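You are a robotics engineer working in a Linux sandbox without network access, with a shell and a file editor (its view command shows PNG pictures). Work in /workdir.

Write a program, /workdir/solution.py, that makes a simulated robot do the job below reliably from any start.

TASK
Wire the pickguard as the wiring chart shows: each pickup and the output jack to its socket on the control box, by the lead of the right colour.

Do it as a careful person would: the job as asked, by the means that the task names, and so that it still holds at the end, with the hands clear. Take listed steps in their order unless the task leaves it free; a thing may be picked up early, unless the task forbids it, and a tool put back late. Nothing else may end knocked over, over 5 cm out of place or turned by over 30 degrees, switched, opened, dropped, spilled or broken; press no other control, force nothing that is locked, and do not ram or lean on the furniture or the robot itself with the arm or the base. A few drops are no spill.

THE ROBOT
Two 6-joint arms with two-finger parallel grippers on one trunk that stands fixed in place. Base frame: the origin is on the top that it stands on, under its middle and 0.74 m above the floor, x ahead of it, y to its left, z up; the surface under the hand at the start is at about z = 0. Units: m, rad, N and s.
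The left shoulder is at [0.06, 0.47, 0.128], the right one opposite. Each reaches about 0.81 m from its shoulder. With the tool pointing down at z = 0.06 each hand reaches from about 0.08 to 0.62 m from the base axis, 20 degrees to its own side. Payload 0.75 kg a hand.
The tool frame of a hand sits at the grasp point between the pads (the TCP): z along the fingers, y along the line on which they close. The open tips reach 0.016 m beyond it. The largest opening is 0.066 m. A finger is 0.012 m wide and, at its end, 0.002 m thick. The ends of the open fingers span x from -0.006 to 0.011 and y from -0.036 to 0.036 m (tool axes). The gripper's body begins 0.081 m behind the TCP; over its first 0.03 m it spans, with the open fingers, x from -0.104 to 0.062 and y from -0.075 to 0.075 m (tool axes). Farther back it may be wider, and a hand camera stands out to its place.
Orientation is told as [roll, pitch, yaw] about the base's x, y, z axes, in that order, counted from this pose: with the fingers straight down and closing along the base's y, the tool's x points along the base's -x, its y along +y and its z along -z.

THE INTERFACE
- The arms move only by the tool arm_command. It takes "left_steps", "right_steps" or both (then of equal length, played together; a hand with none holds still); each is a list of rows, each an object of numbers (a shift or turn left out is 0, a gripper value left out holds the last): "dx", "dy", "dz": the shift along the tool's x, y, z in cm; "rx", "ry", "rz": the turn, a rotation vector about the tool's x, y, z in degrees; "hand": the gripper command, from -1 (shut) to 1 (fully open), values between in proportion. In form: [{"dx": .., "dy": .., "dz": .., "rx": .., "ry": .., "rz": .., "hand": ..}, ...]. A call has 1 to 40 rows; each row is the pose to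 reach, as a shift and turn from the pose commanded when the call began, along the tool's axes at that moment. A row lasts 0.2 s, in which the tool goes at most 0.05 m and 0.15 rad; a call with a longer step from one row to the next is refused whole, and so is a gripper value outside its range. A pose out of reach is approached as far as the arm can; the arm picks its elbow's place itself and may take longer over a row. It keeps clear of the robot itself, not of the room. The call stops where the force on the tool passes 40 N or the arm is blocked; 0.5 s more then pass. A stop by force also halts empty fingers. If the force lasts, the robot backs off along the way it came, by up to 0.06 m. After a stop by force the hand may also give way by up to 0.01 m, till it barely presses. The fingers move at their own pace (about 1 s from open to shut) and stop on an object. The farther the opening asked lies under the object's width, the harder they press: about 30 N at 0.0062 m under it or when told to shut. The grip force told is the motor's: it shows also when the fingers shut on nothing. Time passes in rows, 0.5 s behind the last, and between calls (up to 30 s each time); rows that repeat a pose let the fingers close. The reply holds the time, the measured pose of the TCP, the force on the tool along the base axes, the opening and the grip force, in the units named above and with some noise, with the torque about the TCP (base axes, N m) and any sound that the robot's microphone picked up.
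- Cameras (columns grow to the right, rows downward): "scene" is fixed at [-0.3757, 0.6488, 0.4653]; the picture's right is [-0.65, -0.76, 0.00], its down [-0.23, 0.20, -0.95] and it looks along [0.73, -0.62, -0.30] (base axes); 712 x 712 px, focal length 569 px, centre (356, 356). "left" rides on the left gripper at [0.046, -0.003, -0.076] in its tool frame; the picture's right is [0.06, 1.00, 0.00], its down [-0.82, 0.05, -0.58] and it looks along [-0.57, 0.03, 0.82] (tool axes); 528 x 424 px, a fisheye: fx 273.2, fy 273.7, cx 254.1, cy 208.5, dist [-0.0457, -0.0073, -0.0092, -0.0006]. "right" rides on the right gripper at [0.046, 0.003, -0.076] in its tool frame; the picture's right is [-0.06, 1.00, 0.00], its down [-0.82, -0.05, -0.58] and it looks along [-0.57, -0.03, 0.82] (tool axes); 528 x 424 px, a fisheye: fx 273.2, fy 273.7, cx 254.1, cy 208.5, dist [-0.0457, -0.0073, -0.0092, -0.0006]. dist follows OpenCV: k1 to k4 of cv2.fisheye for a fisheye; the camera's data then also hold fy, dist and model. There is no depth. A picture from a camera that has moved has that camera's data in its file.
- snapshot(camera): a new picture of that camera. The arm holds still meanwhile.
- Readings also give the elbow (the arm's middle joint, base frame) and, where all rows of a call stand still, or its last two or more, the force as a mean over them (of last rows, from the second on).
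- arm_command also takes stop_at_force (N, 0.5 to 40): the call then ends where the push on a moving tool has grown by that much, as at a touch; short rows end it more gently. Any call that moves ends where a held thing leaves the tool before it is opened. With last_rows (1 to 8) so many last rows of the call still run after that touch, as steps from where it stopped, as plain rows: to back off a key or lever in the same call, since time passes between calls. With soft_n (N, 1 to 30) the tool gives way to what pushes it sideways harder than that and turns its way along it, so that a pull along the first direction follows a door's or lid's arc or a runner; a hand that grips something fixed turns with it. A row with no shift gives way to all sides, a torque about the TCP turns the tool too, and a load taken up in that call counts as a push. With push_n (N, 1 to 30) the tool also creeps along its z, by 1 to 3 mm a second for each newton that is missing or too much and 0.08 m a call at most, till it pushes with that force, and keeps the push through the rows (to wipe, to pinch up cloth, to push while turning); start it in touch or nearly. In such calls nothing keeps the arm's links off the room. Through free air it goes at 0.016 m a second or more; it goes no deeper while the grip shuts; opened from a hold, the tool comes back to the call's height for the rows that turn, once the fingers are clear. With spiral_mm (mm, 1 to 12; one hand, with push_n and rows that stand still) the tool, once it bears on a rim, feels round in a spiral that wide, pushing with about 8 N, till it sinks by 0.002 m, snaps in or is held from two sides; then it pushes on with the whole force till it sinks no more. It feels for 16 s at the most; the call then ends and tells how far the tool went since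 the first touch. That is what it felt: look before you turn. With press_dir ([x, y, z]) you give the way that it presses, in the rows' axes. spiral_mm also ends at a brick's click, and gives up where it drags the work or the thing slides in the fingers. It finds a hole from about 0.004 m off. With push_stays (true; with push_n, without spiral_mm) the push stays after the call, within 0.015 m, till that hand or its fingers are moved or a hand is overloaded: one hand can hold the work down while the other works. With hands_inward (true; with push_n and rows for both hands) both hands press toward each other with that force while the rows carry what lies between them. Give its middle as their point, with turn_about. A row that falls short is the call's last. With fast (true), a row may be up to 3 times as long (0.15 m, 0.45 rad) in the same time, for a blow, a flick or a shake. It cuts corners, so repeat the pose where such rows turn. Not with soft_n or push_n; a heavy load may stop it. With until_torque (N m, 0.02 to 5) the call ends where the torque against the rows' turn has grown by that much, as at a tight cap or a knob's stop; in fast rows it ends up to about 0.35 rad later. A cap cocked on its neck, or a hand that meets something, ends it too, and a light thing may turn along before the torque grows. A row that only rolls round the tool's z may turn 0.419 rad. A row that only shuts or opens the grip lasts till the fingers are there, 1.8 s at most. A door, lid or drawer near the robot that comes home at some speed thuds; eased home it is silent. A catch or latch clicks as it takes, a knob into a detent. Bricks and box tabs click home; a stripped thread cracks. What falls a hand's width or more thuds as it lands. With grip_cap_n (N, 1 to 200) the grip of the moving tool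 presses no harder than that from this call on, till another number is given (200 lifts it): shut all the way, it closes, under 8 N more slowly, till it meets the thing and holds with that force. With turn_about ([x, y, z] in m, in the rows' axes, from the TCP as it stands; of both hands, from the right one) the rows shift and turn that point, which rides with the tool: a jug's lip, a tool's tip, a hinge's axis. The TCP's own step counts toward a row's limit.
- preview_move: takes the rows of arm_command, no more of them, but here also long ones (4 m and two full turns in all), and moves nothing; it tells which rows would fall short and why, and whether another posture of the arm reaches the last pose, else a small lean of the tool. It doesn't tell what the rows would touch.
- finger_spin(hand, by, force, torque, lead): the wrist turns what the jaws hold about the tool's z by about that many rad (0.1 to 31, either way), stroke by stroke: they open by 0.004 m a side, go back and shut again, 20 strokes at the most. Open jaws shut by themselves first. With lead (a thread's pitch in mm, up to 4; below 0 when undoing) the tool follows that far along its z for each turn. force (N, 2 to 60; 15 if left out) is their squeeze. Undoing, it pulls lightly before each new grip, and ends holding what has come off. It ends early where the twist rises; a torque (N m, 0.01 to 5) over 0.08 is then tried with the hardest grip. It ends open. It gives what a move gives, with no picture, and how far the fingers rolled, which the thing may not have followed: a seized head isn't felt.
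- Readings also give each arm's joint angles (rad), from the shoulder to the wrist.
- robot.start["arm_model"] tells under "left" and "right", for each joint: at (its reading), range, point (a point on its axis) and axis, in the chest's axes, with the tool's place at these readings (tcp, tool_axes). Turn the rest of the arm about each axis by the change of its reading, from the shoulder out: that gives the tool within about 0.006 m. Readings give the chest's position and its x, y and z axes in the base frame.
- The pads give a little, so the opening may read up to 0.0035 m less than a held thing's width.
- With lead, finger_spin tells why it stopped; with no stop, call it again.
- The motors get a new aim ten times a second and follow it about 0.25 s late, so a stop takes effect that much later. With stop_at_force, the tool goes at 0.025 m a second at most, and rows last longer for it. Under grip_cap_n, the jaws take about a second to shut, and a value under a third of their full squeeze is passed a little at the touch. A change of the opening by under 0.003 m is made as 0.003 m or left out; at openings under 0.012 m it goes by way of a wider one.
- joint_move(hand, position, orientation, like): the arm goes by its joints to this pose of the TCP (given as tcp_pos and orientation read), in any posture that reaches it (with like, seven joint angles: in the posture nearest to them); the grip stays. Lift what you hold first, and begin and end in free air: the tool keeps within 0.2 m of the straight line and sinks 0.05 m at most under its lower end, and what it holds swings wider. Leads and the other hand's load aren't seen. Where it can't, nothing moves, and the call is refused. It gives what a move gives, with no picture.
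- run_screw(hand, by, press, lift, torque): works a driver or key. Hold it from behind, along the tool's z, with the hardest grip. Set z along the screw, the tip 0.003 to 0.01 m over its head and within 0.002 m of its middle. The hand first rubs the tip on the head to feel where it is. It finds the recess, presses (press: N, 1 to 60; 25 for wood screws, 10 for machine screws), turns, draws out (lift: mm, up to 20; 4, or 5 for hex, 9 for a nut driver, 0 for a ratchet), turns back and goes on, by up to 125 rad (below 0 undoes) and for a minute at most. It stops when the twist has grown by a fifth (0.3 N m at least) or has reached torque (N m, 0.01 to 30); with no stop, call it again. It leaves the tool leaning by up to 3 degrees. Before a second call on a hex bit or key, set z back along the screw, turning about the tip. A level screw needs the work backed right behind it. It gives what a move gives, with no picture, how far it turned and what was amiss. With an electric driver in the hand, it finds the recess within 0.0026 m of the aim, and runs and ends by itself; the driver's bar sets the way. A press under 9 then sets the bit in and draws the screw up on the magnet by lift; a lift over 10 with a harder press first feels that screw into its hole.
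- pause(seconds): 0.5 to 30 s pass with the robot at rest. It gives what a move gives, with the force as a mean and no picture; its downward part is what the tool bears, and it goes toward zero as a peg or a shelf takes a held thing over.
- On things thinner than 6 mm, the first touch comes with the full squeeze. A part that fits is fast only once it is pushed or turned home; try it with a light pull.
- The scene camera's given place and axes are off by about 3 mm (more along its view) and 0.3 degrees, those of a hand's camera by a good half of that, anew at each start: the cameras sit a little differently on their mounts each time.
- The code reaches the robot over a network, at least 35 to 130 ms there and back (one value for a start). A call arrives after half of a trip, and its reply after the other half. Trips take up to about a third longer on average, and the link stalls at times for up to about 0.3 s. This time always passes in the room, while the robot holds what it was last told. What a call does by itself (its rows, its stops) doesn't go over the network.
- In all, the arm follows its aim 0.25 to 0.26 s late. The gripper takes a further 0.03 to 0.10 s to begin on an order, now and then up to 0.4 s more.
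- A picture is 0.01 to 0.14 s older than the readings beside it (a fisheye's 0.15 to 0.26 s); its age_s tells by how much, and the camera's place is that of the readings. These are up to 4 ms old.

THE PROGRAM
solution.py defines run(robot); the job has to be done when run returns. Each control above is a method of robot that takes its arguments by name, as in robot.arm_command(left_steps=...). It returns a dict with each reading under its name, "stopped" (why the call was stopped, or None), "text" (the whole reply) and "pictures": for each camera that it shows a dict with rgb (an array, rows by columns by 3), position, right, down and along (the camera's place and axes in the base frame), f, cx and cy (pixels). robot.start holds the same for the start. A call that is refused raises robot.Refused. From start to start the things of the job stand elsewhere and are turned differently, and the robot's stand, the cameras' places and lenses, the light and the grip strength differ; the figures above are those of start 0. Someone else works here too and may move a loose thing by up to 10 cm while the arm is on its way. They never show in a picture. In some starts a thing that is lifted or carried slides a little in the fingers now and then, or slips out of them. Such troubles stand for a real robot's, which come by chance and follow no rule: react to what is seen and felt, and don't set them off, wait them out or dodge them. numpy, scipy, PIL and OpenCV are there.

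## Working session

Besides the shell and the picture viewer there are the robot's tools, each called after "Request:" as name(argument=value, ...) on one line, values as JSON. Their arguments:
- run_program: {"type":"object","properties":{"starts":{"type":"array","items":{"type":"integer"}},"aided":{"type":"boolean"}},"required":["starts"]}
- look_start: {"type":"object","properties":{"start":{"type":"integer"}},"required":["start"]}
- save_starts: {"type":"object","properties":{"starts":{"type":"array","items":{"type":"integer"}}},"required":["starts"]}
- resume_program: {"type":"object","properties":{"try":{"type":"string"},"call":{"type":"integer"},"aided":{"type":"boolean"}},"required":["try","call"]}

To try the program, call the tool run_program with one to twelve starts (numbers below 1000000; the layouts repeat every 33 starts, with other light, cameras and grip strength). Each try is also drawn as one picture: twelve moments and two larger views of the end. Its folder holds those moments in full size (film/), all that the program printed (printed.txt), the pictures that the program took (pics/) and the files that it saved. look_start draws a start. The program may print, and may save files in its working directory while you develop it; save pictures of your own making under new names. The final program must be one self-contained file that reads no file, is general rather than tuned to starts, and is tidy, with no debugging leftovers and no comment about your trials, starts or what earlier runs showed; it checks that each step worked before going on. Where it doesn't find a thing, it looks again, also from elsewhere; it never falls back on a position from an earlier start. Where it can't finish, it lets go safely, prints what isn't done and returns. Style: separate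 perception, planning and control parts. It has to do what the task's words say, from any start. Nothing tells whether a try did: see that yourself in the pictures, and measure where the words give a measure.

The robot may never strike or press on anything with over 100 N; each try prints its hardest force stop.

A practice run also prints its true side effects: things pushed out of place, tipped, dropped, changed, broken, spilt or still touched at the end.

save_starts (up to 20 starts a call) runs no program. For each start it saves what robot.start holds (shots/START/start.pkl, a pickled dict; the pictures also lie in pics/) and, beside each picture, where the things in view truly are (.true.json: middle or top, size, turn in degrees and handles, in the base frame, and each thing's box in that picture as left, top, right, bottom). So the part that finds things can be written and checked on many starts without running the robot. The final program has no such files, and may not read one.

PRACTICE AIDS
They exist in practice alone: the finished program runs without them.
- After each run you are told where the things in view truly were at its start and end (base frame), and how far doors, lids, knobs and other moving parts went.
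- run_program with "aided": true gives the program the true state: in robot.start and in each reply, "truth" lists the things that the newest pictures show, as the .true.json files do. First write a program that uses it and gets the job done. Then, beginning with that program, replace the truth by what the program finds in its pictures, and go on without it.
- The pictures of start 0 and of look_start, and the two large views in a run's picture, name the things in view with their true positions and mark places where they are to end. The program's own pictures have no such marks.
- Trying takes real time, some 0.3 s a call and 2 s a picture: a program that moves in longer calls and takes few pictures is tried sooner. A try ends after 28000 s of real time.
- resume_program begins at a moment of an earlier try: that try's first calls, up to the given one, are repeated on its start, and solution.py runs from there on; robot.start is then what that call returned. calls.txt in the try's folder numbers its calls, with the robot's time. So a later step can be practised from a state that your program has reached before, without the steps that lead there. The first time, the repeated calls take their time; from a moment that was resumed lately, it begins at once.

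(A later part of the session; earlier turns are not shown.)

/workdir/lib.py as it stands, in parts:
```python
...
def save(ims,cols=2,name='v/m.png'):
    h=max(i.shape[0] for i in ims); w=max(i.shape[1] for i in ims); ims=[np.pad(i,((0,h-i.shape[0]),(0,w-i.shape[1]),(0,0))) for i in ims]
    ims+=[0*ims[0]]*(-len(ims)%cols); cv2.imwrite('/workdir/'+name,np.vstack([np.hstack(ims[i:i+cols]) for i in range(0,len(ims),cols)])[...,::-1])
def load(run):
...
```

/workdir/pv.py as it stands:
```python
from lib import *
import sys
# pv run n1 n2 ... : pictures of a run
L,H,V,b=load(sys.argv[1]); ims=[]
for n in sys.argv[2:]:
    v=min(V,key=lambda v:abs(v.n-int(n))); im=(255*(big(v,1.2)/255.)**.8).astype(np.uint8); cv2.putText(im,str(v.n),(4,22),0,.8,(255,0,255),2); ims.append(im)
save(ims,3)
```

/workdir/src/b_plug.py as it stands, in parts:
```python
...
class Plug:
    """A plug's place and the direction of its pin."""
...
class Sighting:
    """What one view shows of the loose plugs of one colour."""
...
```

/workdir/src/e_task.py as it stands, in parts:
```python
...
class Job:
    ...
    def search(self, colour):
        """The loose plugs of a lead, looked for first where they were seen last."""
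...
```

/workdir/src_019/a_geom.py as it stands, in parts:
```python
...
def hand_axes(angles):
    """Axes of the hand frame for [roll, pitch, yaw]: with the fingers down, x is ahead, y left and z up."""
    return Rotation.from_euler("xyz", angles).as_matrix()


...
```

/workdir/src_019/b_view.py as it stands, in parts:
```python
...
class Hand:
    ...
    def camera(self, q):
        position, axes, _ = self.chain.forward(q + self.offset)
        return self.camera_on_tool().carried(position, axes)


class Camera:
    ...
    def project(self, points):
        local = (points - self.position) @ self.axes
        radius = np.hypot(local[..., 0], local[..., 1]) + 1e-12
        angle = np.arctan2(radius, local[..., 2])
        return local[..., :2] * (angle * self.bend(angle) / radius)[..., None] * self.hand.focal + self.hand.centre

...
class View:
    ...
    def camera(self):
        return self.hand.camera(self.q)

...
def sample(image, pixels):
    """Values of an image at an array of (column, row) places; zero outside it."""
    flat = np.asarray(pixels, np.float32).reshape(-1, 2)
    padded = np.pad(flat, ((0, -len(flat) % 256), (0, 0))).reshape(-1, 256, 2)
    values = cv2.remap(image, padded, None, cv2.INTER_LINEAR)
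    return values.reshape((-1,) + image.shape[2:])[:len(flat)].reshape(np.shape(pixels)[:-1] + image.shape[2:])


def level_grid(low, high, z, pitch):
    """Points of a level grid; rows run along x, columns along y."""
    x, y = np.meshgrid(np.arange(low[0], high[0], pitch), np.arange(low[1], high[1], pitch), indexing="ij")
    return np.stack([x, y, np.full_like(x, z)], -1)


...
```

```bash
cd /workdir && cat > t21.py <<'E'
import re,sys,glob,collections
res=collections.defaultdict(list)
for pre in sys.argv[1:]:
  for f in sorted(glob.glob(f'runs/{pre}*/trace.txt')):
    sock=None; rg=''
    for l in open(f):
        m=re.match(r'\[(\d+)\] (\S+) (.*)',l)
        if not m: continue
        n,k,r=m.groups()
        if k=='held': sock=r.split()[1]; rg=''
        if k=='regrip': rg='b' if r.startswith('True') else 'r'
        if k=='pushed' and not r.startswith('False'):
            res[sock].append(rg+r.split()[-1].replace('.0','')+('' if 'snap' in r else 'x'))
for k,v in res.items(): print(k,' '.join(v))
E
python3 t21.py 019 023 025; grep -h STOP runs/0{19,23,25}*/trace.txt | cut -c1-100 | sed 's/^\[[0-9]*\]//' | sort | uniq -c
grep 'torque\|push\|regrip\|gap' runs/025_start29/trace.txt | awk -F'[][]' '/^\[/{n=$2} (n>=3886 && n<=3896) || (n>=4017 && n<=4040)' | cut -c1-140
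python3 - <<'E'
import pickle
L=pickle.load(open('runs/025_start29/log.pkl','rb'))
for i in (3893,3894,3895): print(L[i][1], L[i][2]['text'][-700:])
E
```

```text
B 14 12 12 16 10 12 10 10 10 12 10 12 12 12 12 12 12 8 12 12 10 12 10 12 14 12 14 14
BRIDGE 14 18 14 14 12 12 12 18 12 14 14 16 14 14 14 18 14 18x b14 12 12 12 12 14 14 14 14 14 10
M 12 12 12 10 12 12 14 10 12 12 14 12 10 12 12 12 10 10 12 18x b14 10 12 12 12 14 12 12
MIDDLE 14 16 12 14 12 12 12 18 14 18 18 16 12 14 16 12 12 14 14 14 16 14 18x b18 12 12 12 12
OUT 16 12 14 12 10 18x r10 14 14 12 10 12 14 10 10 12 12 10 18x b12 10 12 12 16 10 10 12 12 10 18
JACK 18 18 18x b18 12 16 18 14 10 10 10 10 10 10 10 12 10 14 10 8 8 14 14x b14 10 10 14 18x r10 10
N 12 12 14 10 10 14 12 14 12 14 14 12 16 12 12 14 16 10 14 12 12 14 12 14 14 14 14 12
NECK 12 14 12 14 16 14 14 16 16 12 16 14 18x 16 16 14 14 18x b16 14 14 18 16 12 12 18 14 18x b18x r18x b18x r18x b18x r18 14 18 16
      3  STOP chest axes: [[1.0, 0.0, 0.0], [0.0, 1.0, 0.0], [0.0, 0.0, 1.0]]
      7  STOP stopped in row 1 (right hand): the arm was blocked; the commanded pose is now the measur
      1  STOP stopped in row 1 (right hand): the arm was blocked; the commanded pose is now the measure
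      1  STOP stopped in row 1 (right hand): the force on the tool passed its limit at 40 N (the readin
      1  STOP stopped in row 7 (right hand): the force on the tool passed its limit at 40 N (the readi
      1  STOP stops so far: 1, the hardest at 40 N
[3886]   torque -3.27 -3.07
[3886]   push 6.0 [0. 0.] [ 4.52 -0.21 -1.74] [-17.9, -16.2, -2.2] 0.009 
[3887]   torque -3.09 -3.08
[3887]   push 6.0 [0. 0.] [ 7.06 -0.25 -1.48] [-17.5, -15.7, -2.8] 0.009 
[3888]   torque -3.30 -2.87
[3888]   push 6.0 [0. 0.] [7.81 0.15 0.05] [-18.7, -17.7, -0.5] 0.009 
[3889]   torque -3.36 -3.06
[3889]   push 6.0 [0. 0.] [8.05 0.17 0.02] [-11.8, -7.1, 4.7] 0.009 
[3890]   torque -4.34 -3.90
[3890]   push 8.0 [0. 0.] [ 8.23  0.47 -0.01] [-13.7, -7.5, 4.4] 0.009 
[3891]   torque -5.28 -5.17
[3891]   push 10.0 [0. 0.] [ 8.35  0.3  -0.28] [-16.8, -8.0, 4.1] 0.009 
[3892]   torque -6.23 -6.28
[3892]   push 12.0 [0. 0.] [ 8.5   0.34 -0.55] [-9.5, 5.5, 8.2] 0.009 
[3893]   torque -7.21 -7.19
[3893]   push 14.0 [0. 0.] [ 8.65  0.49 -0.62] [-7.8, 10.8, 10.1] 0.009 
[3894]   torque -8.61 -8.75
[3894]   push 16.0 [-1.23  1.56] [ 8.75  0.69 -0.62] [-20.4, -2.4, 3.3] 0.009 
[3895]   torque 0.00 0.53
[3895]   push 18.0 [-2.95  3.12] [ 9.7  -0.6  -0.56] [-4.1, -7.4, -0.9] 0.009 
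[3895] pushed True [ 9.7  -0.6  -0.56] NO CLICK 18.0
[4017] gap NECK [ 5.   0.5 14.2] [0.97]
[4024] regrip False 0.009 [ 9.22 -0.97 -1.74]
[4025]   torque -2.25 -1.61
[4025]   push 4.0 [0. 0.] [ 9.49  0.39 -0.01] [-14.1, -14.8, 1.2] 0.009 
[4026]   torque -3.21 -3.63
[4026]   push 6.0 [0. 0.] [9.8  0.44 0.07] [-6.9, 1.5, 6.7] 0.009 
[4027]   torque -4.15 -3.35
[4027]   push 8.0 [0. 0.] [10.14  0.36 -0.3 ] [-1.0, 9.0, 10.1] 0.0092 
[4028]   torque -5.13 -4.78
[4028]   push 10.0 [0. 0.] [10.28  0.63 -0.37] [-19.7, -13.2, 1.9] 0.009 
[4029]   torque -6.09 -5.78
[4029]   push 12.0 [0. 0.] [10.26  0.6  -0.32] [-8.7, 5.2, 5.8] 0.009 
[4030]   torque -7.02 -6.70
[4030]   push 14.0 [0. 0.] [10.48  0.72 -0.54] [-15.0, -0.9, 4.5] 0.009 
[4031]   torque -8.55 -8.52
[4031]   push 16.0 [-1.81  1.35] [11.66  0.92 -0.81] [-12.4, 8.3, 5.8] 0.0092 
[4032]   torque -8.64 -8.52
[4032]   push 16.0 [-1.81  1.35] [11.92  1.   -0.85] [-24.7, -9.0, 0.7] 0.009 
[4033]   torque 0.00 0.10
[4033]   push 18.0 [-4.31  3.48] [17.31 -0.7   0.75] [-9.9, -14.1, -3.8] 0.009 snap
[4033] pushed [17.31 -0.7   0.75] snap 18.0
[4040] gap NECK [-0.54  0.77 37.73] [0.96]
{'right_steps': [{'dx': -0.7799583874392358, 'dy': -0.38751674440522416, 'dz': -0.033401467296023196, 'rx': 0.011471928094852138, 'ry': -0.4100983202904696, 'rz': 0.7260659684243348}]} orce: [1.3, -0.6, 0.1]
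left_ft_torque: [-0.02, 0.02, 0.01]
left_gripper_width: 0.0657
left_finger_force: 0.2
left_joint angles: [0.278, -0.436, 0.0, 2.011, 0.049, 1.58, 0.267]
left_elbow: [-0.01, 0.4899, 0.4251]
right_tcp_pos: [0.3932, -0.0038, 0.0482]
right_orientation: [-0.014, 0.01, -0.084]
right_force: [-7.8, 10.8, 10.1]
right_ft_torque: [-0.15, 0.48, -0.12]
right_gripper_width: 0.009
right_finger_force: 27.3
right_joint angles: [0.949, 0.937, 0.0, 0.667, 0.002, 1.557, 1.031]
right_elbow: [0.221, -0.2449, 0.2581]
right joints allow a turn about the tool's z of: [1.92, -4.014]
chest position: [-0.0001, -0.0001, 0.1279]
chest axes: [[1.0, 0.0, 0.0001], [0.0, 1.0, 0.0], [-0.0001, 0.0, 1.0]]
{'right_steps': [{'dx': -1.125498877093693, 'dy': -0.5964821633255701, 'dz': -0.23609529414909702, 'rx': 0.003032354018128484, 'ry': -0.6266393617250597, 'rz': 1.2022627035850468}]} ]
left_force: [-0.7, 0.0, 0.0]
left_ft_torque: [-0.01, -0.01, 0.01]
left_gripper_width: 0.0657
left_finger_force: 0.1
left_joint angles: [0.278, -0.436, 0.0, 2.011, 0.049, 1.58, 0.267]
left_elbow: [-0.01, 0.4899, 0.4251]
right_tcp_pos: [0.3933, -0.0035, 0.0482]
right_orientation: [-0.014, 0.01, -0.086]
right_force: [-20.4, -2.4, 3.3]
right_ft_torque: [0.16, 0.4, -0.08]
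right_gripper_width: 0.009
right_finger_force: 27.3
right_joint angles: [0.949, 0.939, 0.0, 0.663, 0.002, 1.559, 1.035]
right_elbow: [0.221, -0.2451, 0.2571]
right joints allow a turn about the tool's z of: [1.92, -4.014]
chest position: [-0.0001, -0.0001, 0.1279]
chest axes: [[1.0, 0.0, 0.0], [0.0, 1.0, 0.0], [0.0, 0.0, 1.0]]
{'right_steps': [{'dx': -1.2378468919619037, 'dy': -0.7056213418573769, 'dz': -0.19910421565046726, 'rx': 0.12115647794522501, 'ry': -0.6362039251967598, 'rz': 1.3873061867797254}]} : 0.0
left_joint angles: [0.278, -0.436, 0.0, 2.011, 0.049, 1.58, 0.267]
left_elbow: [-0.01, 0.4899, 0.4251]
right_tcp_pos: [0.3942, -0.0048, 0.0482]
right_orientation: [-0.014, 0.009, -0.087]
right_force: [-4.1, -7.4, -0.9]
right_ft_torque: [0.15, -0.12, 0.02]
right_gripper_width: 0.009
right_finger_force: 26.9
right_joint angles: [0.948, 0.934, 0.0, 0.674, 0.0, 1.552, 1.035]
right_elbow: [0.2211, -0.2451, 0.2588]
right joints allow a turn about the tool's z of: [1.92, -4.014]
chest position: [-0.0001, -0.0001, 0.1279]
chest axes: [[1.0, 0.0, 0.0], [0.0, 1.0, 0.0], [0.0, 0.0, 1.0]]
stops so far: 1
stopped in row 1 (right hand): the arm was blocked; the commanded pose is now the measured one
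```

```bash
cd /workdir && python3 - <<'E'
import re,glob,collections
res=collections.defaultdict(list); bl=[]
for f in sorted(glob.glob('runs/02[45]*/trace.txt')):
    sock=None; prev=None
    for l in open(f):
        m=re.match(r'\[(\d+)\] +(\S+) (.*)',l)
        if not m: continue
        n,k,r=m.groups()
        if k=='held': sock=r.split()[1]
        if k=='torque': res[sock].append(abs(float(r.split()[0]))); prev=r
        if k=='STOP': print(f.split('/')[1],n,sock,prev,r[:80])
for k,v in res.items(): print(k,sorted(v)[-10:])
E
python3 pv.py 025_start24 609 622 657 737 750 742
```

```text
025_start29 3895 NECK -8.61 -8.75 stopped in row 1 (right hand): the arm was blocked; the commanded pose is now th
025_start29 3917 NECK -8.80 -8.88 stopped in row 1 (right hand): the arm was blocked; the commanded pose is now th
025_start29 3938 NECK -8.68 -8.78 stopped in row 1 (right hand): the arm was blocked; the commanded pose is now th
025_start29 3963 NECK -9.95 -10.00 stopped in row 1 (right hand): the arm was blocked; the commanded pose is now th
025_start29 3988 NECK -8.77 -9.27 stopped in row 1 (right hand): the arm was blocked; the commanded pose is now th
025_start29 4010 NECK -8.72 -8.89 stopped in row 1 (right hand): the arm was blocked; the commanded pose is now th
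025_start29 4033 NECK -8.64 -8.52 stopped in row 1 (right hand): the arm was blocked; the commanded pose is now th
025_start31 386 MIDDLE -4.90 -5.13 chest axes: [[1.0, 0.0, 0.0], [0.0, 1.0, 0.0], [0.0, 0.0, 1.0]]
025_start31 747 N -4.21 -3.88 chest axes: [[1.0, 0.0, 0.0], [0.0, 1.0, 0.0], [0.0, 0.0, 1.0]]
N [4.03, 4.06, 4.09, 4.13, 4.21, 4.25, 4.27, 4.41, 4.43, 4.45]
NECK [8.65, 8.68, 8.72, 8.77, 8.8, 8.83, 9.03, 9.19, 9.2, 9.95]
B [2.92, 2.97, 3.02, 3.12, 3.15, 3.16, 3.28, 3.42, 3.5, 3.74]
BRIDGE [4.91, 4.93, 5.0, 5.0, 5.03, 5.18, 5.26, 5.26, 5.29, 5.36]
M [3.92, 3.96, 4.51, 5.17, 5.26, 5.33, 5.49, 5.69, 5.84, 6.1]
MIDDLE [6.29, 6.47, 7.07, 7.42, 7.82, 7.92, 7.93, 7.96, 7.98, 9.15]
OUT [2.47, 2.52, 2.52, 2.56, 2.63, 2.63, 3.01, 3.36, 3.91, 4.26]
JACK [1.91, 1.95, 2.3, 2.85, 2.89, 3.05, 3.1, 3.11, 3.14, 3.16]
```

View /workdir/v/m.png

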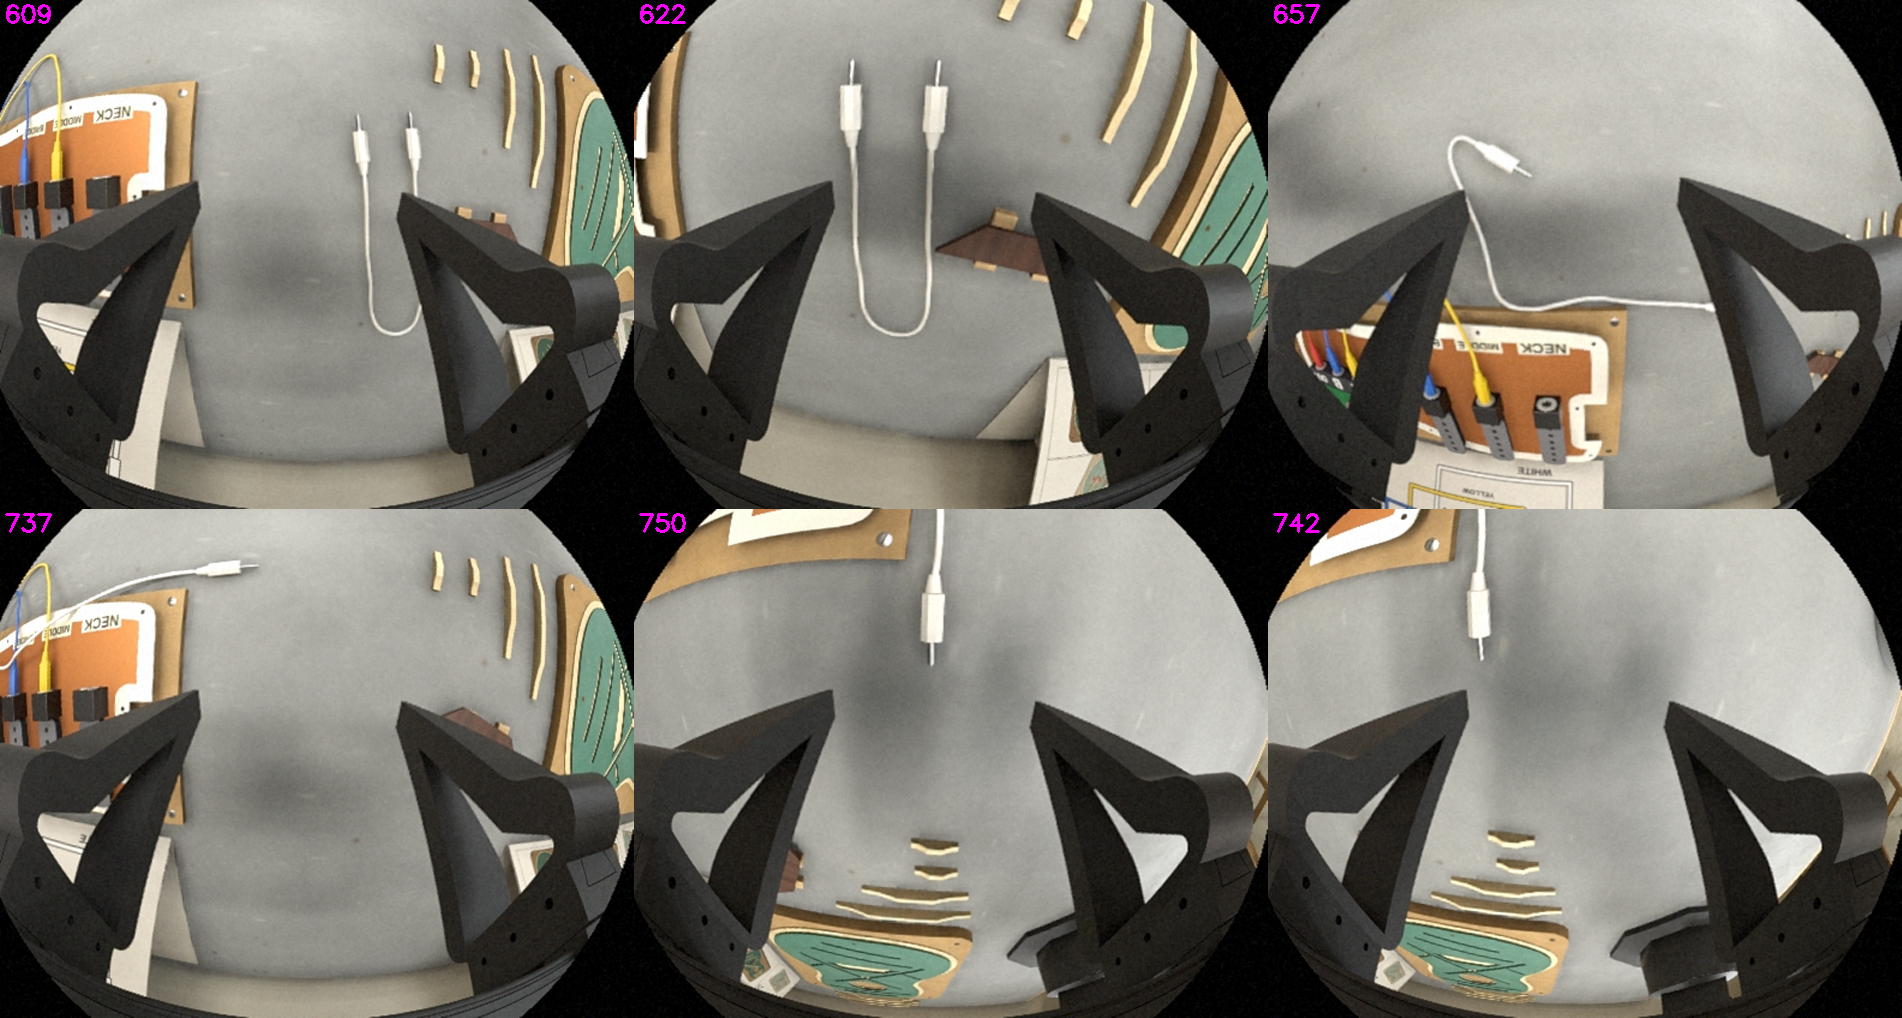

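```bash
cd /workdir && cat > t22.py <<'E'
import json,glob,numpy as np
for s in range(33):
    T={}
    for f in glob.glob(f'shots/{s}/pics/*.true.json'):
        d=json.load(open(f)); d=d if isinstance(d,list) else d.get('things',d)
        for t in d: T[(t['name'],tuple(t['centre']))]=t
    W=sorted([t for (n,_),t in T.items() if n=='white plug'],key=lambda t:t['centre'][1])
    P=[t for (n,_),t in T.items() if n=='bridge plate']
    py=P[0]['centre'][1] if P else np.nan
    lead=[t for (n,_),t in T.items() if n=='white lead']
    print(s,'plateY',py,[(np.round(np.array(t['centre'][:2])*1000-[0,(py-.31)*1000]).astype(int).tolist(),int(t['yaw']+90)) for t in W], lead[0]['centre'] if lead else '')
    if s==0:
        for (n,_),t in T.items():
            if 'plug' not in n and 'lead' not in n: print('   ',{k:v for k,v in t.items() if k!='box'})
E
python3 t22.py
```

```text
0 plateY 0.31 [([191, 35], 198), ([178, 75], 197)] [0.28, 0.086, 0.002]
    {'name': 'long tone bar', 'centre': [0.315, 0.37, 0.007], 'size': [0.14, 0.006, 0.013], 'yaw': 0.0, 'tilt': 0, 'foot_top_z': [0.0, 0.013]}
    {'name': 'bridge plate', 'centre': [0.435, 0.31, 0.01], 'size': [0.024, 0.108, 0.004], 'yaw': 0.0, 'tilt': 0, 'foot_top_z': [0.008, 0.013]}
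    {'name': 'plate rest', 'centre': [0.435, 0.31, 0.004], 'size': [0.054, 0.04, 0.008], 'yaw': -90.0, 'tilt': 0, 'foot_top_z': [0.0, 0.008]}
    {'name': 'short tone bar', 'centre': [0.305, 0.33, 0.006], 'size': [0.1, 0.006, 0.012], 'yaw': 0.0, 'tilt': 0, 'foot_top_z': [0.0, 0.012]}
1 plateY 0.31 [([391, 183], 198), ([377, 223], 198)] [0.48, 0.235, 0.002]
2 plateY 0.31 [([167, 23], 173), ([172, 65], 173)] [0.266, 0.059, 0.002]
3 plateY 0.26 [([274, 119], 189), ([267, 160], 189)] [0.37, 0.106, 0.002]
4 plateY 0.31 [([164, -4], 203), ([147, 34], 203)] [0.248, 0.055, 0.002]
5 plateY 0.26 [([285, 149], 207), ([266, 186], 207)] [0.365, 0.164, 0.002]
6 plateY 0.26 [([200, 104], 153), ([219, 141], 153)] [0.305, 0.044, 0.002]
7 plateY 0.26 [([169, 36], 213), ([146, 71], 213)] [0.241, 0.059, 0.002]
8 plateY 0.26 [([334, 129], 203), ([318, 168], 202)] [0.419, 0.137, 0.002]
9 plateY 0.31 [([269, 143], 190), ([262, 184], 190)] [0.364, 0.182, 0.002]
10 plateY 0.31 [([373, 180], 191), ([364, 221], 191)] [0.467, 0.221, 0.002]
11 plateY 0.31 [([325, 172], 214), ([301, 207], 214)] [0.402, 0.236, 0.002]
12 plateY 0.26 [([356, 165], 188), ([351, 207], 188)] [0.453, 0.15, 0.002]
13 plateY 0.26 [([147, 15], 161), ([161, 55], 161)] [0.249, -0.048, 0.002]
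14 plateY 0.31 [([351, 150], 217), ([325, 183], 217)] [0.418, 0.228, 0.002]
15 plateY 0.31 [([195, 97], 192), ([186, 138], 192)] [0.289, 0.138, 0.002]
16 plateY 0.31 [([159, 114], 159), ([174, 153], 159)] [0.262, 0.102, 0.002]
17 plateY 0.31 [([311, 149], 211), ([290, 186], 211)] [0.387, 0.22, 0.002]
18 plateY nan [([388, -9223372036854775808], 148), ([411, -9223372036854775808], 148)] [0.488, 0.105, 0.002]
19 plateY nan [([193, -9223372036854775808], 220), ([166, -9223372036854775808], 220)] [0.26, 0.2, 0.002]
20 plateY nan [([184, -9223372036854775808], 206), ([166, -9223372036854775808], 206)] [0.265, 0.174, 0.002]
21 plateY 0.31 [([154, 6], 207), ([135, 44], 207)] [0.234, 0.071, 0.002]
22 plateY 0.31 [([222, 148], 170), ([229, 189], 170)] [0.325, 0.152, 0.002]
23 plateY nan [([388, -9223372036854775808], 168), ([396, -9223372036854775808], 168)] [0.491, 0.097, 0.002]
24 plateY 0.31 [([374, 194], 191), ([366, 235], 191)] [0.469, 0.235, 0.002]
25 plateY 0.31 [([258, 119], 193), ([248, 159], 193)] [0.351, 0.162, 0.002]
26 plateY 0.26 [([273, 142], 164), ([285, 183], 164)] [0.376, 0.085, 0.002]
27 plateY 0.31 [([262, 165], 155), ([280, 203], 155)] [0.363, 0.142, 0.002]
28 plateY 0.31 [([208, 123], 160), ([222, 162], 160)] [0.31, 0.108, 0.002]
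29 plateY 0.31 [([186, -8], 197), ([174, 32], 197)] [0.271, 0.054, 0.002]
30 plateY nan [([245, -9223372036854775808], 151), ([265, -9223372036854775808], 151)] [0.343, 0.122, 0.002]
31 plateY 0.31 [([200, 135], 198), ([187, 175], 198)] [0.289, 0.187, 0.002]
32 plateY 0.31 [([350, 131], 206), ([332, 169], 206)] [0.432, 0.194, 0.002]/workdir/t22.py:11: RuntimeWarning: invalid value encountered in cast
  print(s,'plateY',py,[(np.round(np.array(t['centre'][:2])*1000-[0,(py-.31)*1000]).astype(int).tolist(),int(t['yaw']+90)) for t in W], lead[0]['centre'] if lead else '')
```

```bash
cd /workdir && cat src/b_qheld.py src/b_view.py; python3 - <<'E'
import re,glob
for f in sorted(glob.glob('runs/0[12][359]*/trace.txt')):
    if f.split('/')[1][:3] not in ('019','023','025'): continue
    gs=[]
    for l in open(f):
        m=re.match(r'\[(\d+)\] (\S+) (.*)',l)
        if not m: continue
        n,k,r=m.groups()
        if k=='search': gs=[]; col=r.split()[0]
        if k=='grasp':
            c,b=float(r.split()[-3]),float(r.split()[-1]); 
            if b<1: gs.append((c+15*max(b-.03,0),b))
        if k=='shut' and gs:
            b=min(gs)[1]; w=float(r.split()[0])
            if b>0.015 or not 0.0084<w<0.0094: print(f.split('/')[1],n,col,'blocked',b,'width',w)
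E
```

```text
# ============================================================================
# Perception: the plug between the fingers
# ============================================================================

HEIGHT_NOISE = 0.0006       # of a held plug's height, as one picture tells it


def pin_probes(margin):
    """Points inside (weight above 0) and outside the pin's outline in the picture: along, across, upward, weight."""
    probes = [(0.0275 - 1.3 * margin, 0, 0, 5), (0.0275 + 1.3 * margin, 0, 0, -5)]
    for along, side in itertools.product((0.020, 0.0225, 0.025), (-1, 1)):
        probes += [(along, side * (0.0016 - margin), 0, 1), (along, side * (0.0016 + margin), 0, -1)]
    return np.array(probes)


def boot_probes(margin):
    """The same for the boot and the body's shoulder."""
    probes = []
    for side in (-1, 1):
        for along, radius in ((-0.015, 0.0035), (-0.017, 0.0031), (-0.019, 0.0028)):
            probes += [(along, side * (radius - margin), 0, 1), (along, side * (radius + margin), 0, -1)]
        for along, across, upward in ((-0.0212, 0.0021, -0.0012), (-0.0112, 0.0046, -0.002)):
            probes += [(along + margin, side * across, upward, 2), (along - margin, side * across, upward, -2)]
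    return np.array(probes)


def find_held(view, colour, expected):
    """The held plug in the hand frame, from a view with its pin over the board; the expected one if that is unclear."""
    camera = view.hand.camera_on_tool().carried(np.zeros(3), TOOL_DOWN)
    logs = np.log(cv2.GaussianBlur(view.rgb, (0, 0), 0.8) + 8)
    warmth = logs[..., 0] - logs[..., 2]
    ahead = sample(warmth, camera.project(level_grid((0.028, -0.004), (0.036, 0.004), expected.centre[2], 0.001)))
    metal, coloured = ramp(1 - warmth / max(np.percentile(ahead, 75), 0.2), 0, 0.7), colour_maps(view)[colour]
    frame, spread = hand_axes((0, expected.pitch, 0)).T, np.array([0.004, 0.001, 0.0025])

    def fits(shifts, margin):
        return np.array([sample(signal, camera.project(expected.centre + shifts[:, None] + probes[:, :3] @ frame))
                         @ probes[:, 3] * 2 / np.abs(probes[:, 3]).sum()
                         for signal, probes in ((metal, pin_probes(margin)), (coloured, boot_probes(margin)))])

    shift = np.zeros(3)
    for margin, width, count in ((0.0013, 1.2, 600), (0.0006, 0.3, 200)):
        shift, _ = best_of(lambda x: fits(x, margin).mean(0) - 0.012 * ((x / spread) ** 2).sum(1),
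                           shift, width * spread, 6, count)
    pin, boot = fits(shift[None], 0.001)[:, 0]
    if pin < 0.6 or boot < 0.5:
        return expected
    shift[2] -= np.clip(shift[2], -HEIGHT_NOISE, HEIGHT_NOISE)
    return Plug(expected.centre + shift, 0.0, expected.pitch, min(pin, boot))


def as_tilted(held, expected):
    """The held plug with its pin's tip kept, but the tip's odd height put down to a tilt: one view can't tell which."""
    pitch = held.pitch + np.clip((expected.centre[2] - held.centre[2]) / PIN_TIP, -0.2, 0.2)
    return Plug(held.at(PIN_TIP) - PIN_TIP * axis_of(0.0, pitch), 0.0, pitch, held.score)


# ============================================================================
# Perception: cameras
# ============================================================================

# A finger's outline as its camera sees it: tool x, distance out from the pad, tool z.
FINGER_OUTLINE = np.array([
    (0.008, 0.0, 0.016), (-0.001, 0.0, 0.016), (-0.0135, 0.0, -0.058), (-0.03, 0.0, -0.09), (0.0, 0.09, -0.09),
    (0.014, 0.09, -0.025), (0.014, 0.028, -0.025), (0.014, 0.0124, -0.029), (0.008, 0.002, 0.016)])
FIELD_RADIUS = 270      # px
LOWEST_ROW = 385


class Hand:
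    """Where one hand and its camera truly are, given the joint readings."""

    def __init__(self, start, side):
        self.side = side
        self.chain = Chain(start, side)
        picture = start["pictures"][side]
        self.focal = np.array([picture["f"], picture["fy"]])
        self.centre = np.array([picture["cx"], picture["cy"]])
        self.distortion = np.array(picture["dist"])
        axes = tool_axes(start[side + "_orientation"])
        self.mount = axes.T @ (np.array(picture["position"]) - start[side + "_tcp_pos"])
        self.mount_axes = axes.T @ self.given_axes(picture)
        # Joint offsets, shift and turn of the camera on its mount, and the px by which white things grow.
        self.errors = np.zeros(13)

    @staticmethod
    def given_axes(picture):
        return nearest_rotation(np.array([picture["right"], picture["down"], picture["along"]]).T)

    @property
    def offset(self):
        return self.errors[:6]

    def joints_at(self, picture, seed):
        """The joint readings that belong to a picture."""
        axes = self.given_axes(picture) @ self.mount_axes.T
        q = self.chain.inverse(np.array(picture["position"]) - axes @ self.mount, axes, seed)
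        return seed if q is None else q

    def camera_on_tool(self):
        return Camera(self, self.mount + self.errors[6:9], turn(self.errors[9:12]) @ self.mount_axes)

    def camera(self, q):
        position, axes, _ = self.chain.forward(q + self.offset)
        return self.camera_on_tool().carried(position, axes)


class Camera:
    """A hand's fisheye camera at a place."""

    def __init__(self, hand, position, axes):
        self.hand, self.position, self.axes = hand, position, axes

    def carried(self, position, axes):
        return Camera(self.hand, position + axes @ self.position, axes @ self.axes)

    def bend(self, angle):
        return 1 + np.polyval(np.r_[self.hand.distortion[::-1], 0], np.minimum(angle, 1.3) ** 2)

    def project(self, points):
        local = (points - self.position) @ self.axes
        radius = np.hypot(local[..., 0], local[..., 1]) + 1e-12
        angle = np.arctan2(radius, local[..., 2])
        return local[..., :2] * (angle * self.bend(angle) / radius)[..., None] * self.hand.focal + self.hand.centre

    def rays(self, pixels):
        flat = (np.asarray(pixels, float) - self.hand.centre) / self.hand.focal
        radius = np.linalg.norm(flat, axis=-1) + 1e-12
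        angle = radius
        for _ in range(10):
            angle = radius / self.bend(angle)
        return np.concatenate([flat * (np.sin(angle) / radius)[..., None], np.cos(angle)[..., None]], -1) @ self.axes.T


class View:
    """A hand camera's picture with the joint readings at which it was taken."""

    def __init__(self, hand, picture, seed, opening):
        self.hand = hand
        self.q = hand.joints_at(picture, seed)
        self.rgb = np.asarray(picture["rgb"], np.float32)
        self.free = self.unhidden(opening)

    @property
    def camera(self):
        return self.hand.camera(self.q)

    def unhidden(self, opening):
        """Mask of the pixels that show the room, not the fingers."""
        mask = np.zeros(self.rgb.shape[:2], np.uint8)
        cv2.circle(mask, tuple(int(c) for c in self.hand.centre), FIELD_RADIUS, 1, -1)
        mask[LOWEST_ROW:] = 0
        for side in (-1, 1):
            outline = subdivided(np.vstack([FINGER_OUTLINE, FINGER_OUTLINE[:1]]), 0.004)
            outline[:, 1] = side * (outline[:, 1] + opening / 2)
            cv2.fillPoly(mask, [self.hand.camera_on_tool().project(outline).round().astype(np.int32)], 0)
        return cv2.erode(mask, np.ones((9, 9), np.uint8), borderValue=0).astype(np.float32)

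    def shows(self, pixels):
        return sample(self.free, pixels) > 0.99

    def seen_from_above(self, points):
        """The colours at points of a level grid, and where they are known."""
        pixels = self.camera.project(points)
        return sample(self.rgb, pixels), self.shows(pixels)


def sample(image, pixels):
    """Values of an image at an array of (column, row) places; zero outside it."""
    flat = np.asarray(pixels, np.float32).reshape(-1, 2)
    padded = np.pad(flat, ((0, -len(flat) % 256), (0, 0))).reshape(-1, 256, 2)
    values = cv2.remap(image, padded, None, cv2.INTER_LINEAR)
    return values.reshape((-1,) + image.shape[2:])[:len(flat)].reshape(np.shape(pixels)[:-1] + image.shape[2:])


def level_grid(low, high, z, pitch):
    """Points of a level grid; rows run along x, columns along y."""
    x, y = np.meshgrid(np.arange(low[0], high[0], pitch), np.arange(low[1], high[1], pitch), indexing="ij")
    return np.stack([x, y, np.full_like(x, z)], -1)


def subdivided(points, pitch):
    """Points along a polyline, about pitch apart."""
    length = np.r_[0, np.cumsum(np.linalg.norm(np.diff(points, axis=0), axis=1))]
    stations = np.linspace(0, length[-1], int(length[-1] / pitch) + 2)
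    return np.stack([np.interp(stations, length, column) for column in points.T], -1)
019_start10 210 blue blocked 0.0 width 0.0095
019_start10 273 yellow blocked 0.01 width 0.0216
019_start10 311 yellow blocked 0.02 width 0.009
019_start11 340 yellow blocked 0.08 width 0.0091
019_start11 411 red blocked 0.1 width 0.0091
019_start11 940 white blocked 0.0 width 0.0076
019_start11 1052 white blocked 0.05 width 0.0217
019_start11 1168 white blocked 0.0 width 0.0078
019_start11 1206 white blocked 0.0 width 0.0
019_start11 1229 white blocked 0.0 width 0.0
019_start11 1251 white blocked 0.0 width 0.0009
019_start11 1273 white blocked 0.0 width 0.0013
019_start12 111 blue blocked 0.05 width 0.009
019_start12 261 yellow blocked 0.03 width 0.009
019_start12 394 red blocked 0.02 width 0.009
019_start12 1708 red blocked 0.04 width 0.0093
019_start12 1885 white blocked 0.0 width 0.022
019_start2 111 blue blocked 0.02 width 0.0092
019_start2 219 blue blocked 0.07 width 0.009
019_start2 306 yellow blocked 0.04 width 0.009
019_start2 436 red blocked 0.04 width 0.0092
019_start2 478 red blocked 0.02 width 0.0092
019_start2 564 red blocked 0.0 width 0.0095
019_start4 110 blue blocked 0.04 width 0.009
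019_start4 176 blue blocked 0.09 width 0.009
019_start4 262 yellow blocked 0.03 width 0.009
019_start4 413 red blocked 0.05 width 0.009
019_start4 595 white blocked 0.0 width 0.0095
019_start5 110 blue blocked 0.04 width 0.0092
019_start5 175 blue blocked 0.0 width 0.0095
019_start5 443 red blocked 0.04 width 0.0092
019_start5 790 white blocked 0.0 width 0.0095
019_start8 250 yellow blocked 0.02 width 0.0088
019_start8 456 red blocked 0.01 width 0.0096
019_start8 624 red blocked 0.02 width 0.0096
019_start8 749 white blocked 0.0 width 0.0096
019_start9 176 blue blocked 0.0 width 0.0097
019_start9 506 red blocked 0.14 width 0.009
019_start9 739 white blocked 0.0 width 0.0218
019_start9 772 white blocked 0.0 width 0.0095
023_start13 392 red blocked 0.1 width 0.0092
023_start14 111 blue blocked 0.03 width 0.0088
023_start14 174 blue blocked 0.05 width 0.0095
023_start14 439 red blocked 0.0 width 0.0095
023_start14 665 white blocked 0.0 width 0.0095
023_start14 771 white blocked 0.0 width 0.0218
023_start15 429 red blocked 0.02 width 0.0089
023_start15 498 red blocked 0.0 width 0.0095
023_start15 734 white blocked 0.0 width 0.0095
023_start16 110 blue blocked 0.02 width 0.0092
023_start16 175 blue blocked 0.0 width 0.0095
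023_start16 436 red blocked 0.1 width 0.0092
023_start16 491 red blocked 0.23 width 0.0092
023_start16 565 red blocked 0.0 width 0.0095
023_start17 181 blue blocked 0.0 width 0.0096
023_start17 378 red blocked 0.02 width 0.009
023_start17 692 white blocked 0.0 width 0.0096
023_start18 112 blue blocked 0.09 width 0.0092
023_start18 177 blue blocked 0.11 width 0.0092
023_start18 401 red blocked 0.06 width 0.0092
023_start18 512 red blocked 0.0 width 0.0096
023_start18 664 white blocked 0.0 width 0.0096
023_start19 112 blue blocked 0.02 width 0.0092
023_start19 198 blue blocked 0.0 width 0.0095
023_start19 333 yellow blocked 0.0 width 0.0224
023_start20 111 blue blocked 0.03 width 0.009
023_start20 176 blue blocked 0.12 width 0.0093
023_start21 114 blue blocked 0.02 width 0.0089
023_start21 200 blue blocked 0.0 width 0.0097
023_start21 526 red blocked 0.0 width 0.0097
023_start21 730 white blocked 0.0 width 0.0095
023_start22 112 blue blocked 0.13 width 0.0092
023_start22 234 blue blocked 0.03 width 0.0092
023_start22 531 red blocked 0.08 width 0.0092
023_start22 850 white blocked 0.0 width 0.0222
023_start22 879 white blocked 0.0 width 0.0218
023_start22 959 white blocked 0.0 width 0.0096
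025_start23 292 yellow blocked 0.03 width 0.0091
025_start23 339 yellow blocked 0.03 width 0.0091
025_start23 488 red blocked 0.03 width 0.0091
025_start23 532 red blocked 0.1 width 0.0091
025_start23 597 red blocked 0.0 width 0.0096
025_start24 416 red blocked 0.03 width 0.009
025_start24 479 red blocked 0.02 width 0.0091
025_start24 549 red blocked 0.12 width 0.0095
025_start24 802 white blocked 0.0 width 0.0218
025_start24 837 white blocked 0.0 width 0.0095
025_start25 110 blue blocked 0.03 width 0.009
025_start25 241 yellow blocked 0.02 width 0.009
025_start25 439 red blocked 0.02 width 0.009
025_start25 515 red blocked 0.06 width 0.0092
025_start25 592 red blocked 0.01 width 0.0095
025_start25 996 white blocked 0.0 width 0.0094
025_start26 111 blue blocked 0.02 width 0.009
025_start26 448 red blocked 0.03 width 0.009
025_start26 516 red blocked 0.02 width 0.009
025_start26 696 white blocked 0.0 width 0.0223
025_start26 728 white blocked 0.0 width 0.0
025_start26 766 white blocked 0.0 width 0.0096
025_start27 403 red blocked 0.03 width 0.009
025_start27 448 red blocked 0.03 width 0.009
025_start27 646 white blocked 0.1 width 0.0095
025_start28 189 blue blocked 0.0 width 0.0095
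025_start28 418 red blocked 0.02 width 0.0091
025_start28 485 red blocked 0.0 width 0.0095
025_start29 178 blue blocked 0.07 width 0.0095
025_start29 3630 red blocked 0.0 width 0.0097
025_start30 492 red blocked 0.02 width 0.0091
025_start30 793 white blocked 0.0 width 0.0095
025_start31 112 blue blocked 0.03 width 0.0091
025_start31 480 red blocked 0.0 width 0.0096
025_start31 760 white blocked 0.0 width 0.0221
025_start32 202 blue blocked 0.02 width 0.009
025_start32 529 red blocked 0.0 width 0.0096
025_start32 613 red blocked 0.02 width 0.0093
025_start32 840 white blocked 0.0 width 0.0096
```

```bash
cd /workdir && cat > t23.py <<'E'
from lib import *
import re
# foreign cords beside inspected plugs that were then picked
ims=[]
for f in sorted(glob.glob('runs/0*/trace.txt')):
    run=f.split('/')[1]
    if run[:3] not in sys.argv[1:]: continue
    L,H,V,b=load(run); Vn={v.n:v for v in V}; last=None
    for l in open(f):
        m=re.match(r'\[(\d+)\] (\S+) (.*)',l)
        if not m: continue
        n,k,r=m.groups()
        if k=='search': col=r.split()[0]
        if k=='inspect':
            x=re.search(r'\(([-\d.]+) ([-\d.]+) ([-\d.]+) y([-\d]+) p([-\d.]+)',r); x=np.array(x.groups(),float); cand=(int(n),Plug([x[0]/1e3,x[1]/1e3,.005],np.radians(x[3]),0))
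        if k=='grasp': last=cand
        if k=='shut' and last and last[0] in Vn:
            v=Vn[last[0]]; p=last[1]; S=Sighting(v,col,b)
            fo=np.max([m for c,m in S.maps.items() if c!=col],0).astype(np.float32)
            g=level_grid((-.012,-.016),(.008,.0161),-.003,.001)@hand_axes((0,0,p.yaw)).T+p.centre
            a=sample(fo,S.camera.project(g)); prof=a.mean(0); o=sample(S.maps[col].astype(np.float32),S.camera.project(g)).mean(0)
            if prof.max()>.12:
                print(run,n,col,''.join(str(min(9,int(10*z))) for z in prof),''.join(str(min(9,int(10*z))) for z in o))
                g=level_grid((-.04,-.03),(.04,.03),0,.00025)@hand_axes((0,0,p.yaw)).T+p.centre
                im=sample(v.rgb,S.camera.project(g)).clip(0,255).astype(np.uint8).copy(); cv2.putText(im,run[1:3]+'_'+run[9:]+' '+n,(2,16),0,.55,(255,0,255),2); ims.append(im)
            last=None
    del L,V,Vn
save(ims,7)
E
python3 t23.py 019 023 025
```

```text
019_start11 340 yellow 000000000000000000000000000134444 000000000008999989999700000000000
019_start11 411 red 222110000000000000000000001234444 000000000019999999999940000000000
019_start11 1052 white 111111111100000000000000000000001 000000000000000000026999999986544
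019_start12 111 blue 000000000000000000000000000123454 000000000039999999999700000000000
019_start12 196 blue 110000000000000000000000000000000 000000000039999999999700000000000
019_start12 261 yellow 000000000000000000000000000012212 000000000029999999999800000000000
019_start12 394 red 222212100000000000000000000000010 000000000019999999999910000000000
019_start12 1708 red 222111000000000000000000000000000 000000000048999999999810000000000
019_start2 111 blue 000000000000000000000000000011223 000000000019999999999920000000000
019_start2 180 blue 000000000000000000000000000002455 000000000019999999999910000000000
019_start2 219 blue 000000000000000000000001111121222 000000000029999999999810000000000
019_start2 306 yellow 000000000000000000000000000002444 000000000019999999999700000000000
019_start2 436 red 333221000000000000000000000000000 000000000019999999999930000000000
019_start2 478 red 000000000000000000000000000001111 000000000029999999999910000000000
019_start4 110 blue 000000000000000000000000000012346 000000000039999999999810000000000
019_start4 176 blue 002443200000000000000000000000000 000000000029999999999810000000000
019_start4 262 yellow 000000000000000000000000000012223 000000000029999999999900000000000
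019_start4 413 red 222222100000000000000000000000000 000000000028999999999800000000000
019_start5 110 blue 000000000000000000000000000011112 000000000039999999999700000000000
019_start5 395 red 322221000000000000000000000011111 000000000019999999999910000000000
019_start5 443 red 000000000000000000000000000011000 000000000029999999999800000000000
019_start8 250 yellow 000000000000000000000000000000011 000000000007999999999800000000000
019_start9 111 blue 100000000000000000000000000000000 000000000029999999999800000000000
019_start9 506 red 222223322200000000000000000011111 000000000019999999999940000000000
023_start13 392 red 455666532100000000000000000000000 000000000008999999999920000000000
023_start14 111 blue 000000000000000000000000000001221 000000000019999999999800000000000
023_start16 110 blue 000000000000000000000000000000112 000000000029999999999800000000000
023_start16 436 red 222211111000000000000000000000122 000000000029999999999920000000000
023_start16 491 red 444321000000000000000003455655432 000000000039999999999800000000000
023_start16 565 red 110000000000000000000000000000000 000000000029999999999970000000000
023_start18 112 blue 000000000000000000000000000124567 000000000029999999999810000000000
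023_start18 177 blue 455542000000000000000000000000000 000000000007999999999930000000000
023_start18 401 red 322210000000000000000000000000000 000000000008999999999920000000000
023_start18 447 red 000000000000000000000000000011111 000000000029999999999910000000000
023_start19 112 blue 000000000000000000000000000000111 000000000039999999999910000000000
023_start19 267 yellow 000000000000000000000000000000001 000000000007999999999800000000000
023_start20 111 blue 000000000000000000000000000011223 000000000029999999999920000000000
023_start20 176 blue 333334432000000000000000000000000 000000000059999999999920000000000
023_start21 114 blue 000000000000000000000000000011222 000000000029999999999800000000000
023_start22 112 blue 000000000000000000000001122245565 000000000019999999999920000000000
023_start22 531 red 444321000000000000000000000011121 000000000049999999999700000000000
025_start23 339 yellow 111111000000000000000000000011000 000000000029999999999700000000000
025_start23 532 red 222100000000000000000000113444333 000000000009999666899800000000000
025_start24 248 yellow 000000000000000000000000000000011 000000000029999999999500000000000
025_start24 479 red 000000000000000000000000000001111 000000000019999999999800000000000
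025_start24 549 red 222222223322111000000000000000000 000000000047888999999920000000000
025_start25 110 blue 000000000000000000000000000011233 000000000029999999999810000000000
025_start25 241 yellow 000000000000000000000000000000112 000000000008999999999700000000000
025_start25 398 red 222211000000000000000000000000000 000000000019999999999920000000000
025_start25 515 red 656554444310000000000000000000000 000000000038999999999900000000000
025_start26 111 blue 000000000000000000000000000000111 000000000007999999999920000000000
025_start26 176 blue 332100000000000000000000000000000 000000000029999999999920000000000
025_start26 401 red 110000000000000000000000000000000 000000000009999999999920000000000
025_start26 448 red 000100000000000000000000000000000 000000000019999999999910000000000
025_start26 516 red 110000000000000000000000000000000 000000000039999999999800000000000
025_start27 403 red 542211100000000000000000000000000 000000000009999999999930000000000
025_start28 281 yellow 000000000000000000000000000000122 000000000009999999999700000000000
025_start28 418 red 222111000000000000000000000000000 000000000039999999999800000000000
025_start29 112 blue 000000000000000000000000000001111 000000000006999999999700000000000
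025_start29 178 blue 000000135730000000000000000000000 000000000004999999999940000000000
025_start30 259 yellow 000000000000000000000000000000012 000000000039999999999800000000000
025_start31 112 blue 000000000000000000000000000012244 000000000039999999999800000000000
025_start32 112 blue 221000000000000000000000000000000 000000000029999999999810000000000
025_start32 613 red 000000000000000000000000000013454 000000000019999999999920000000000
```

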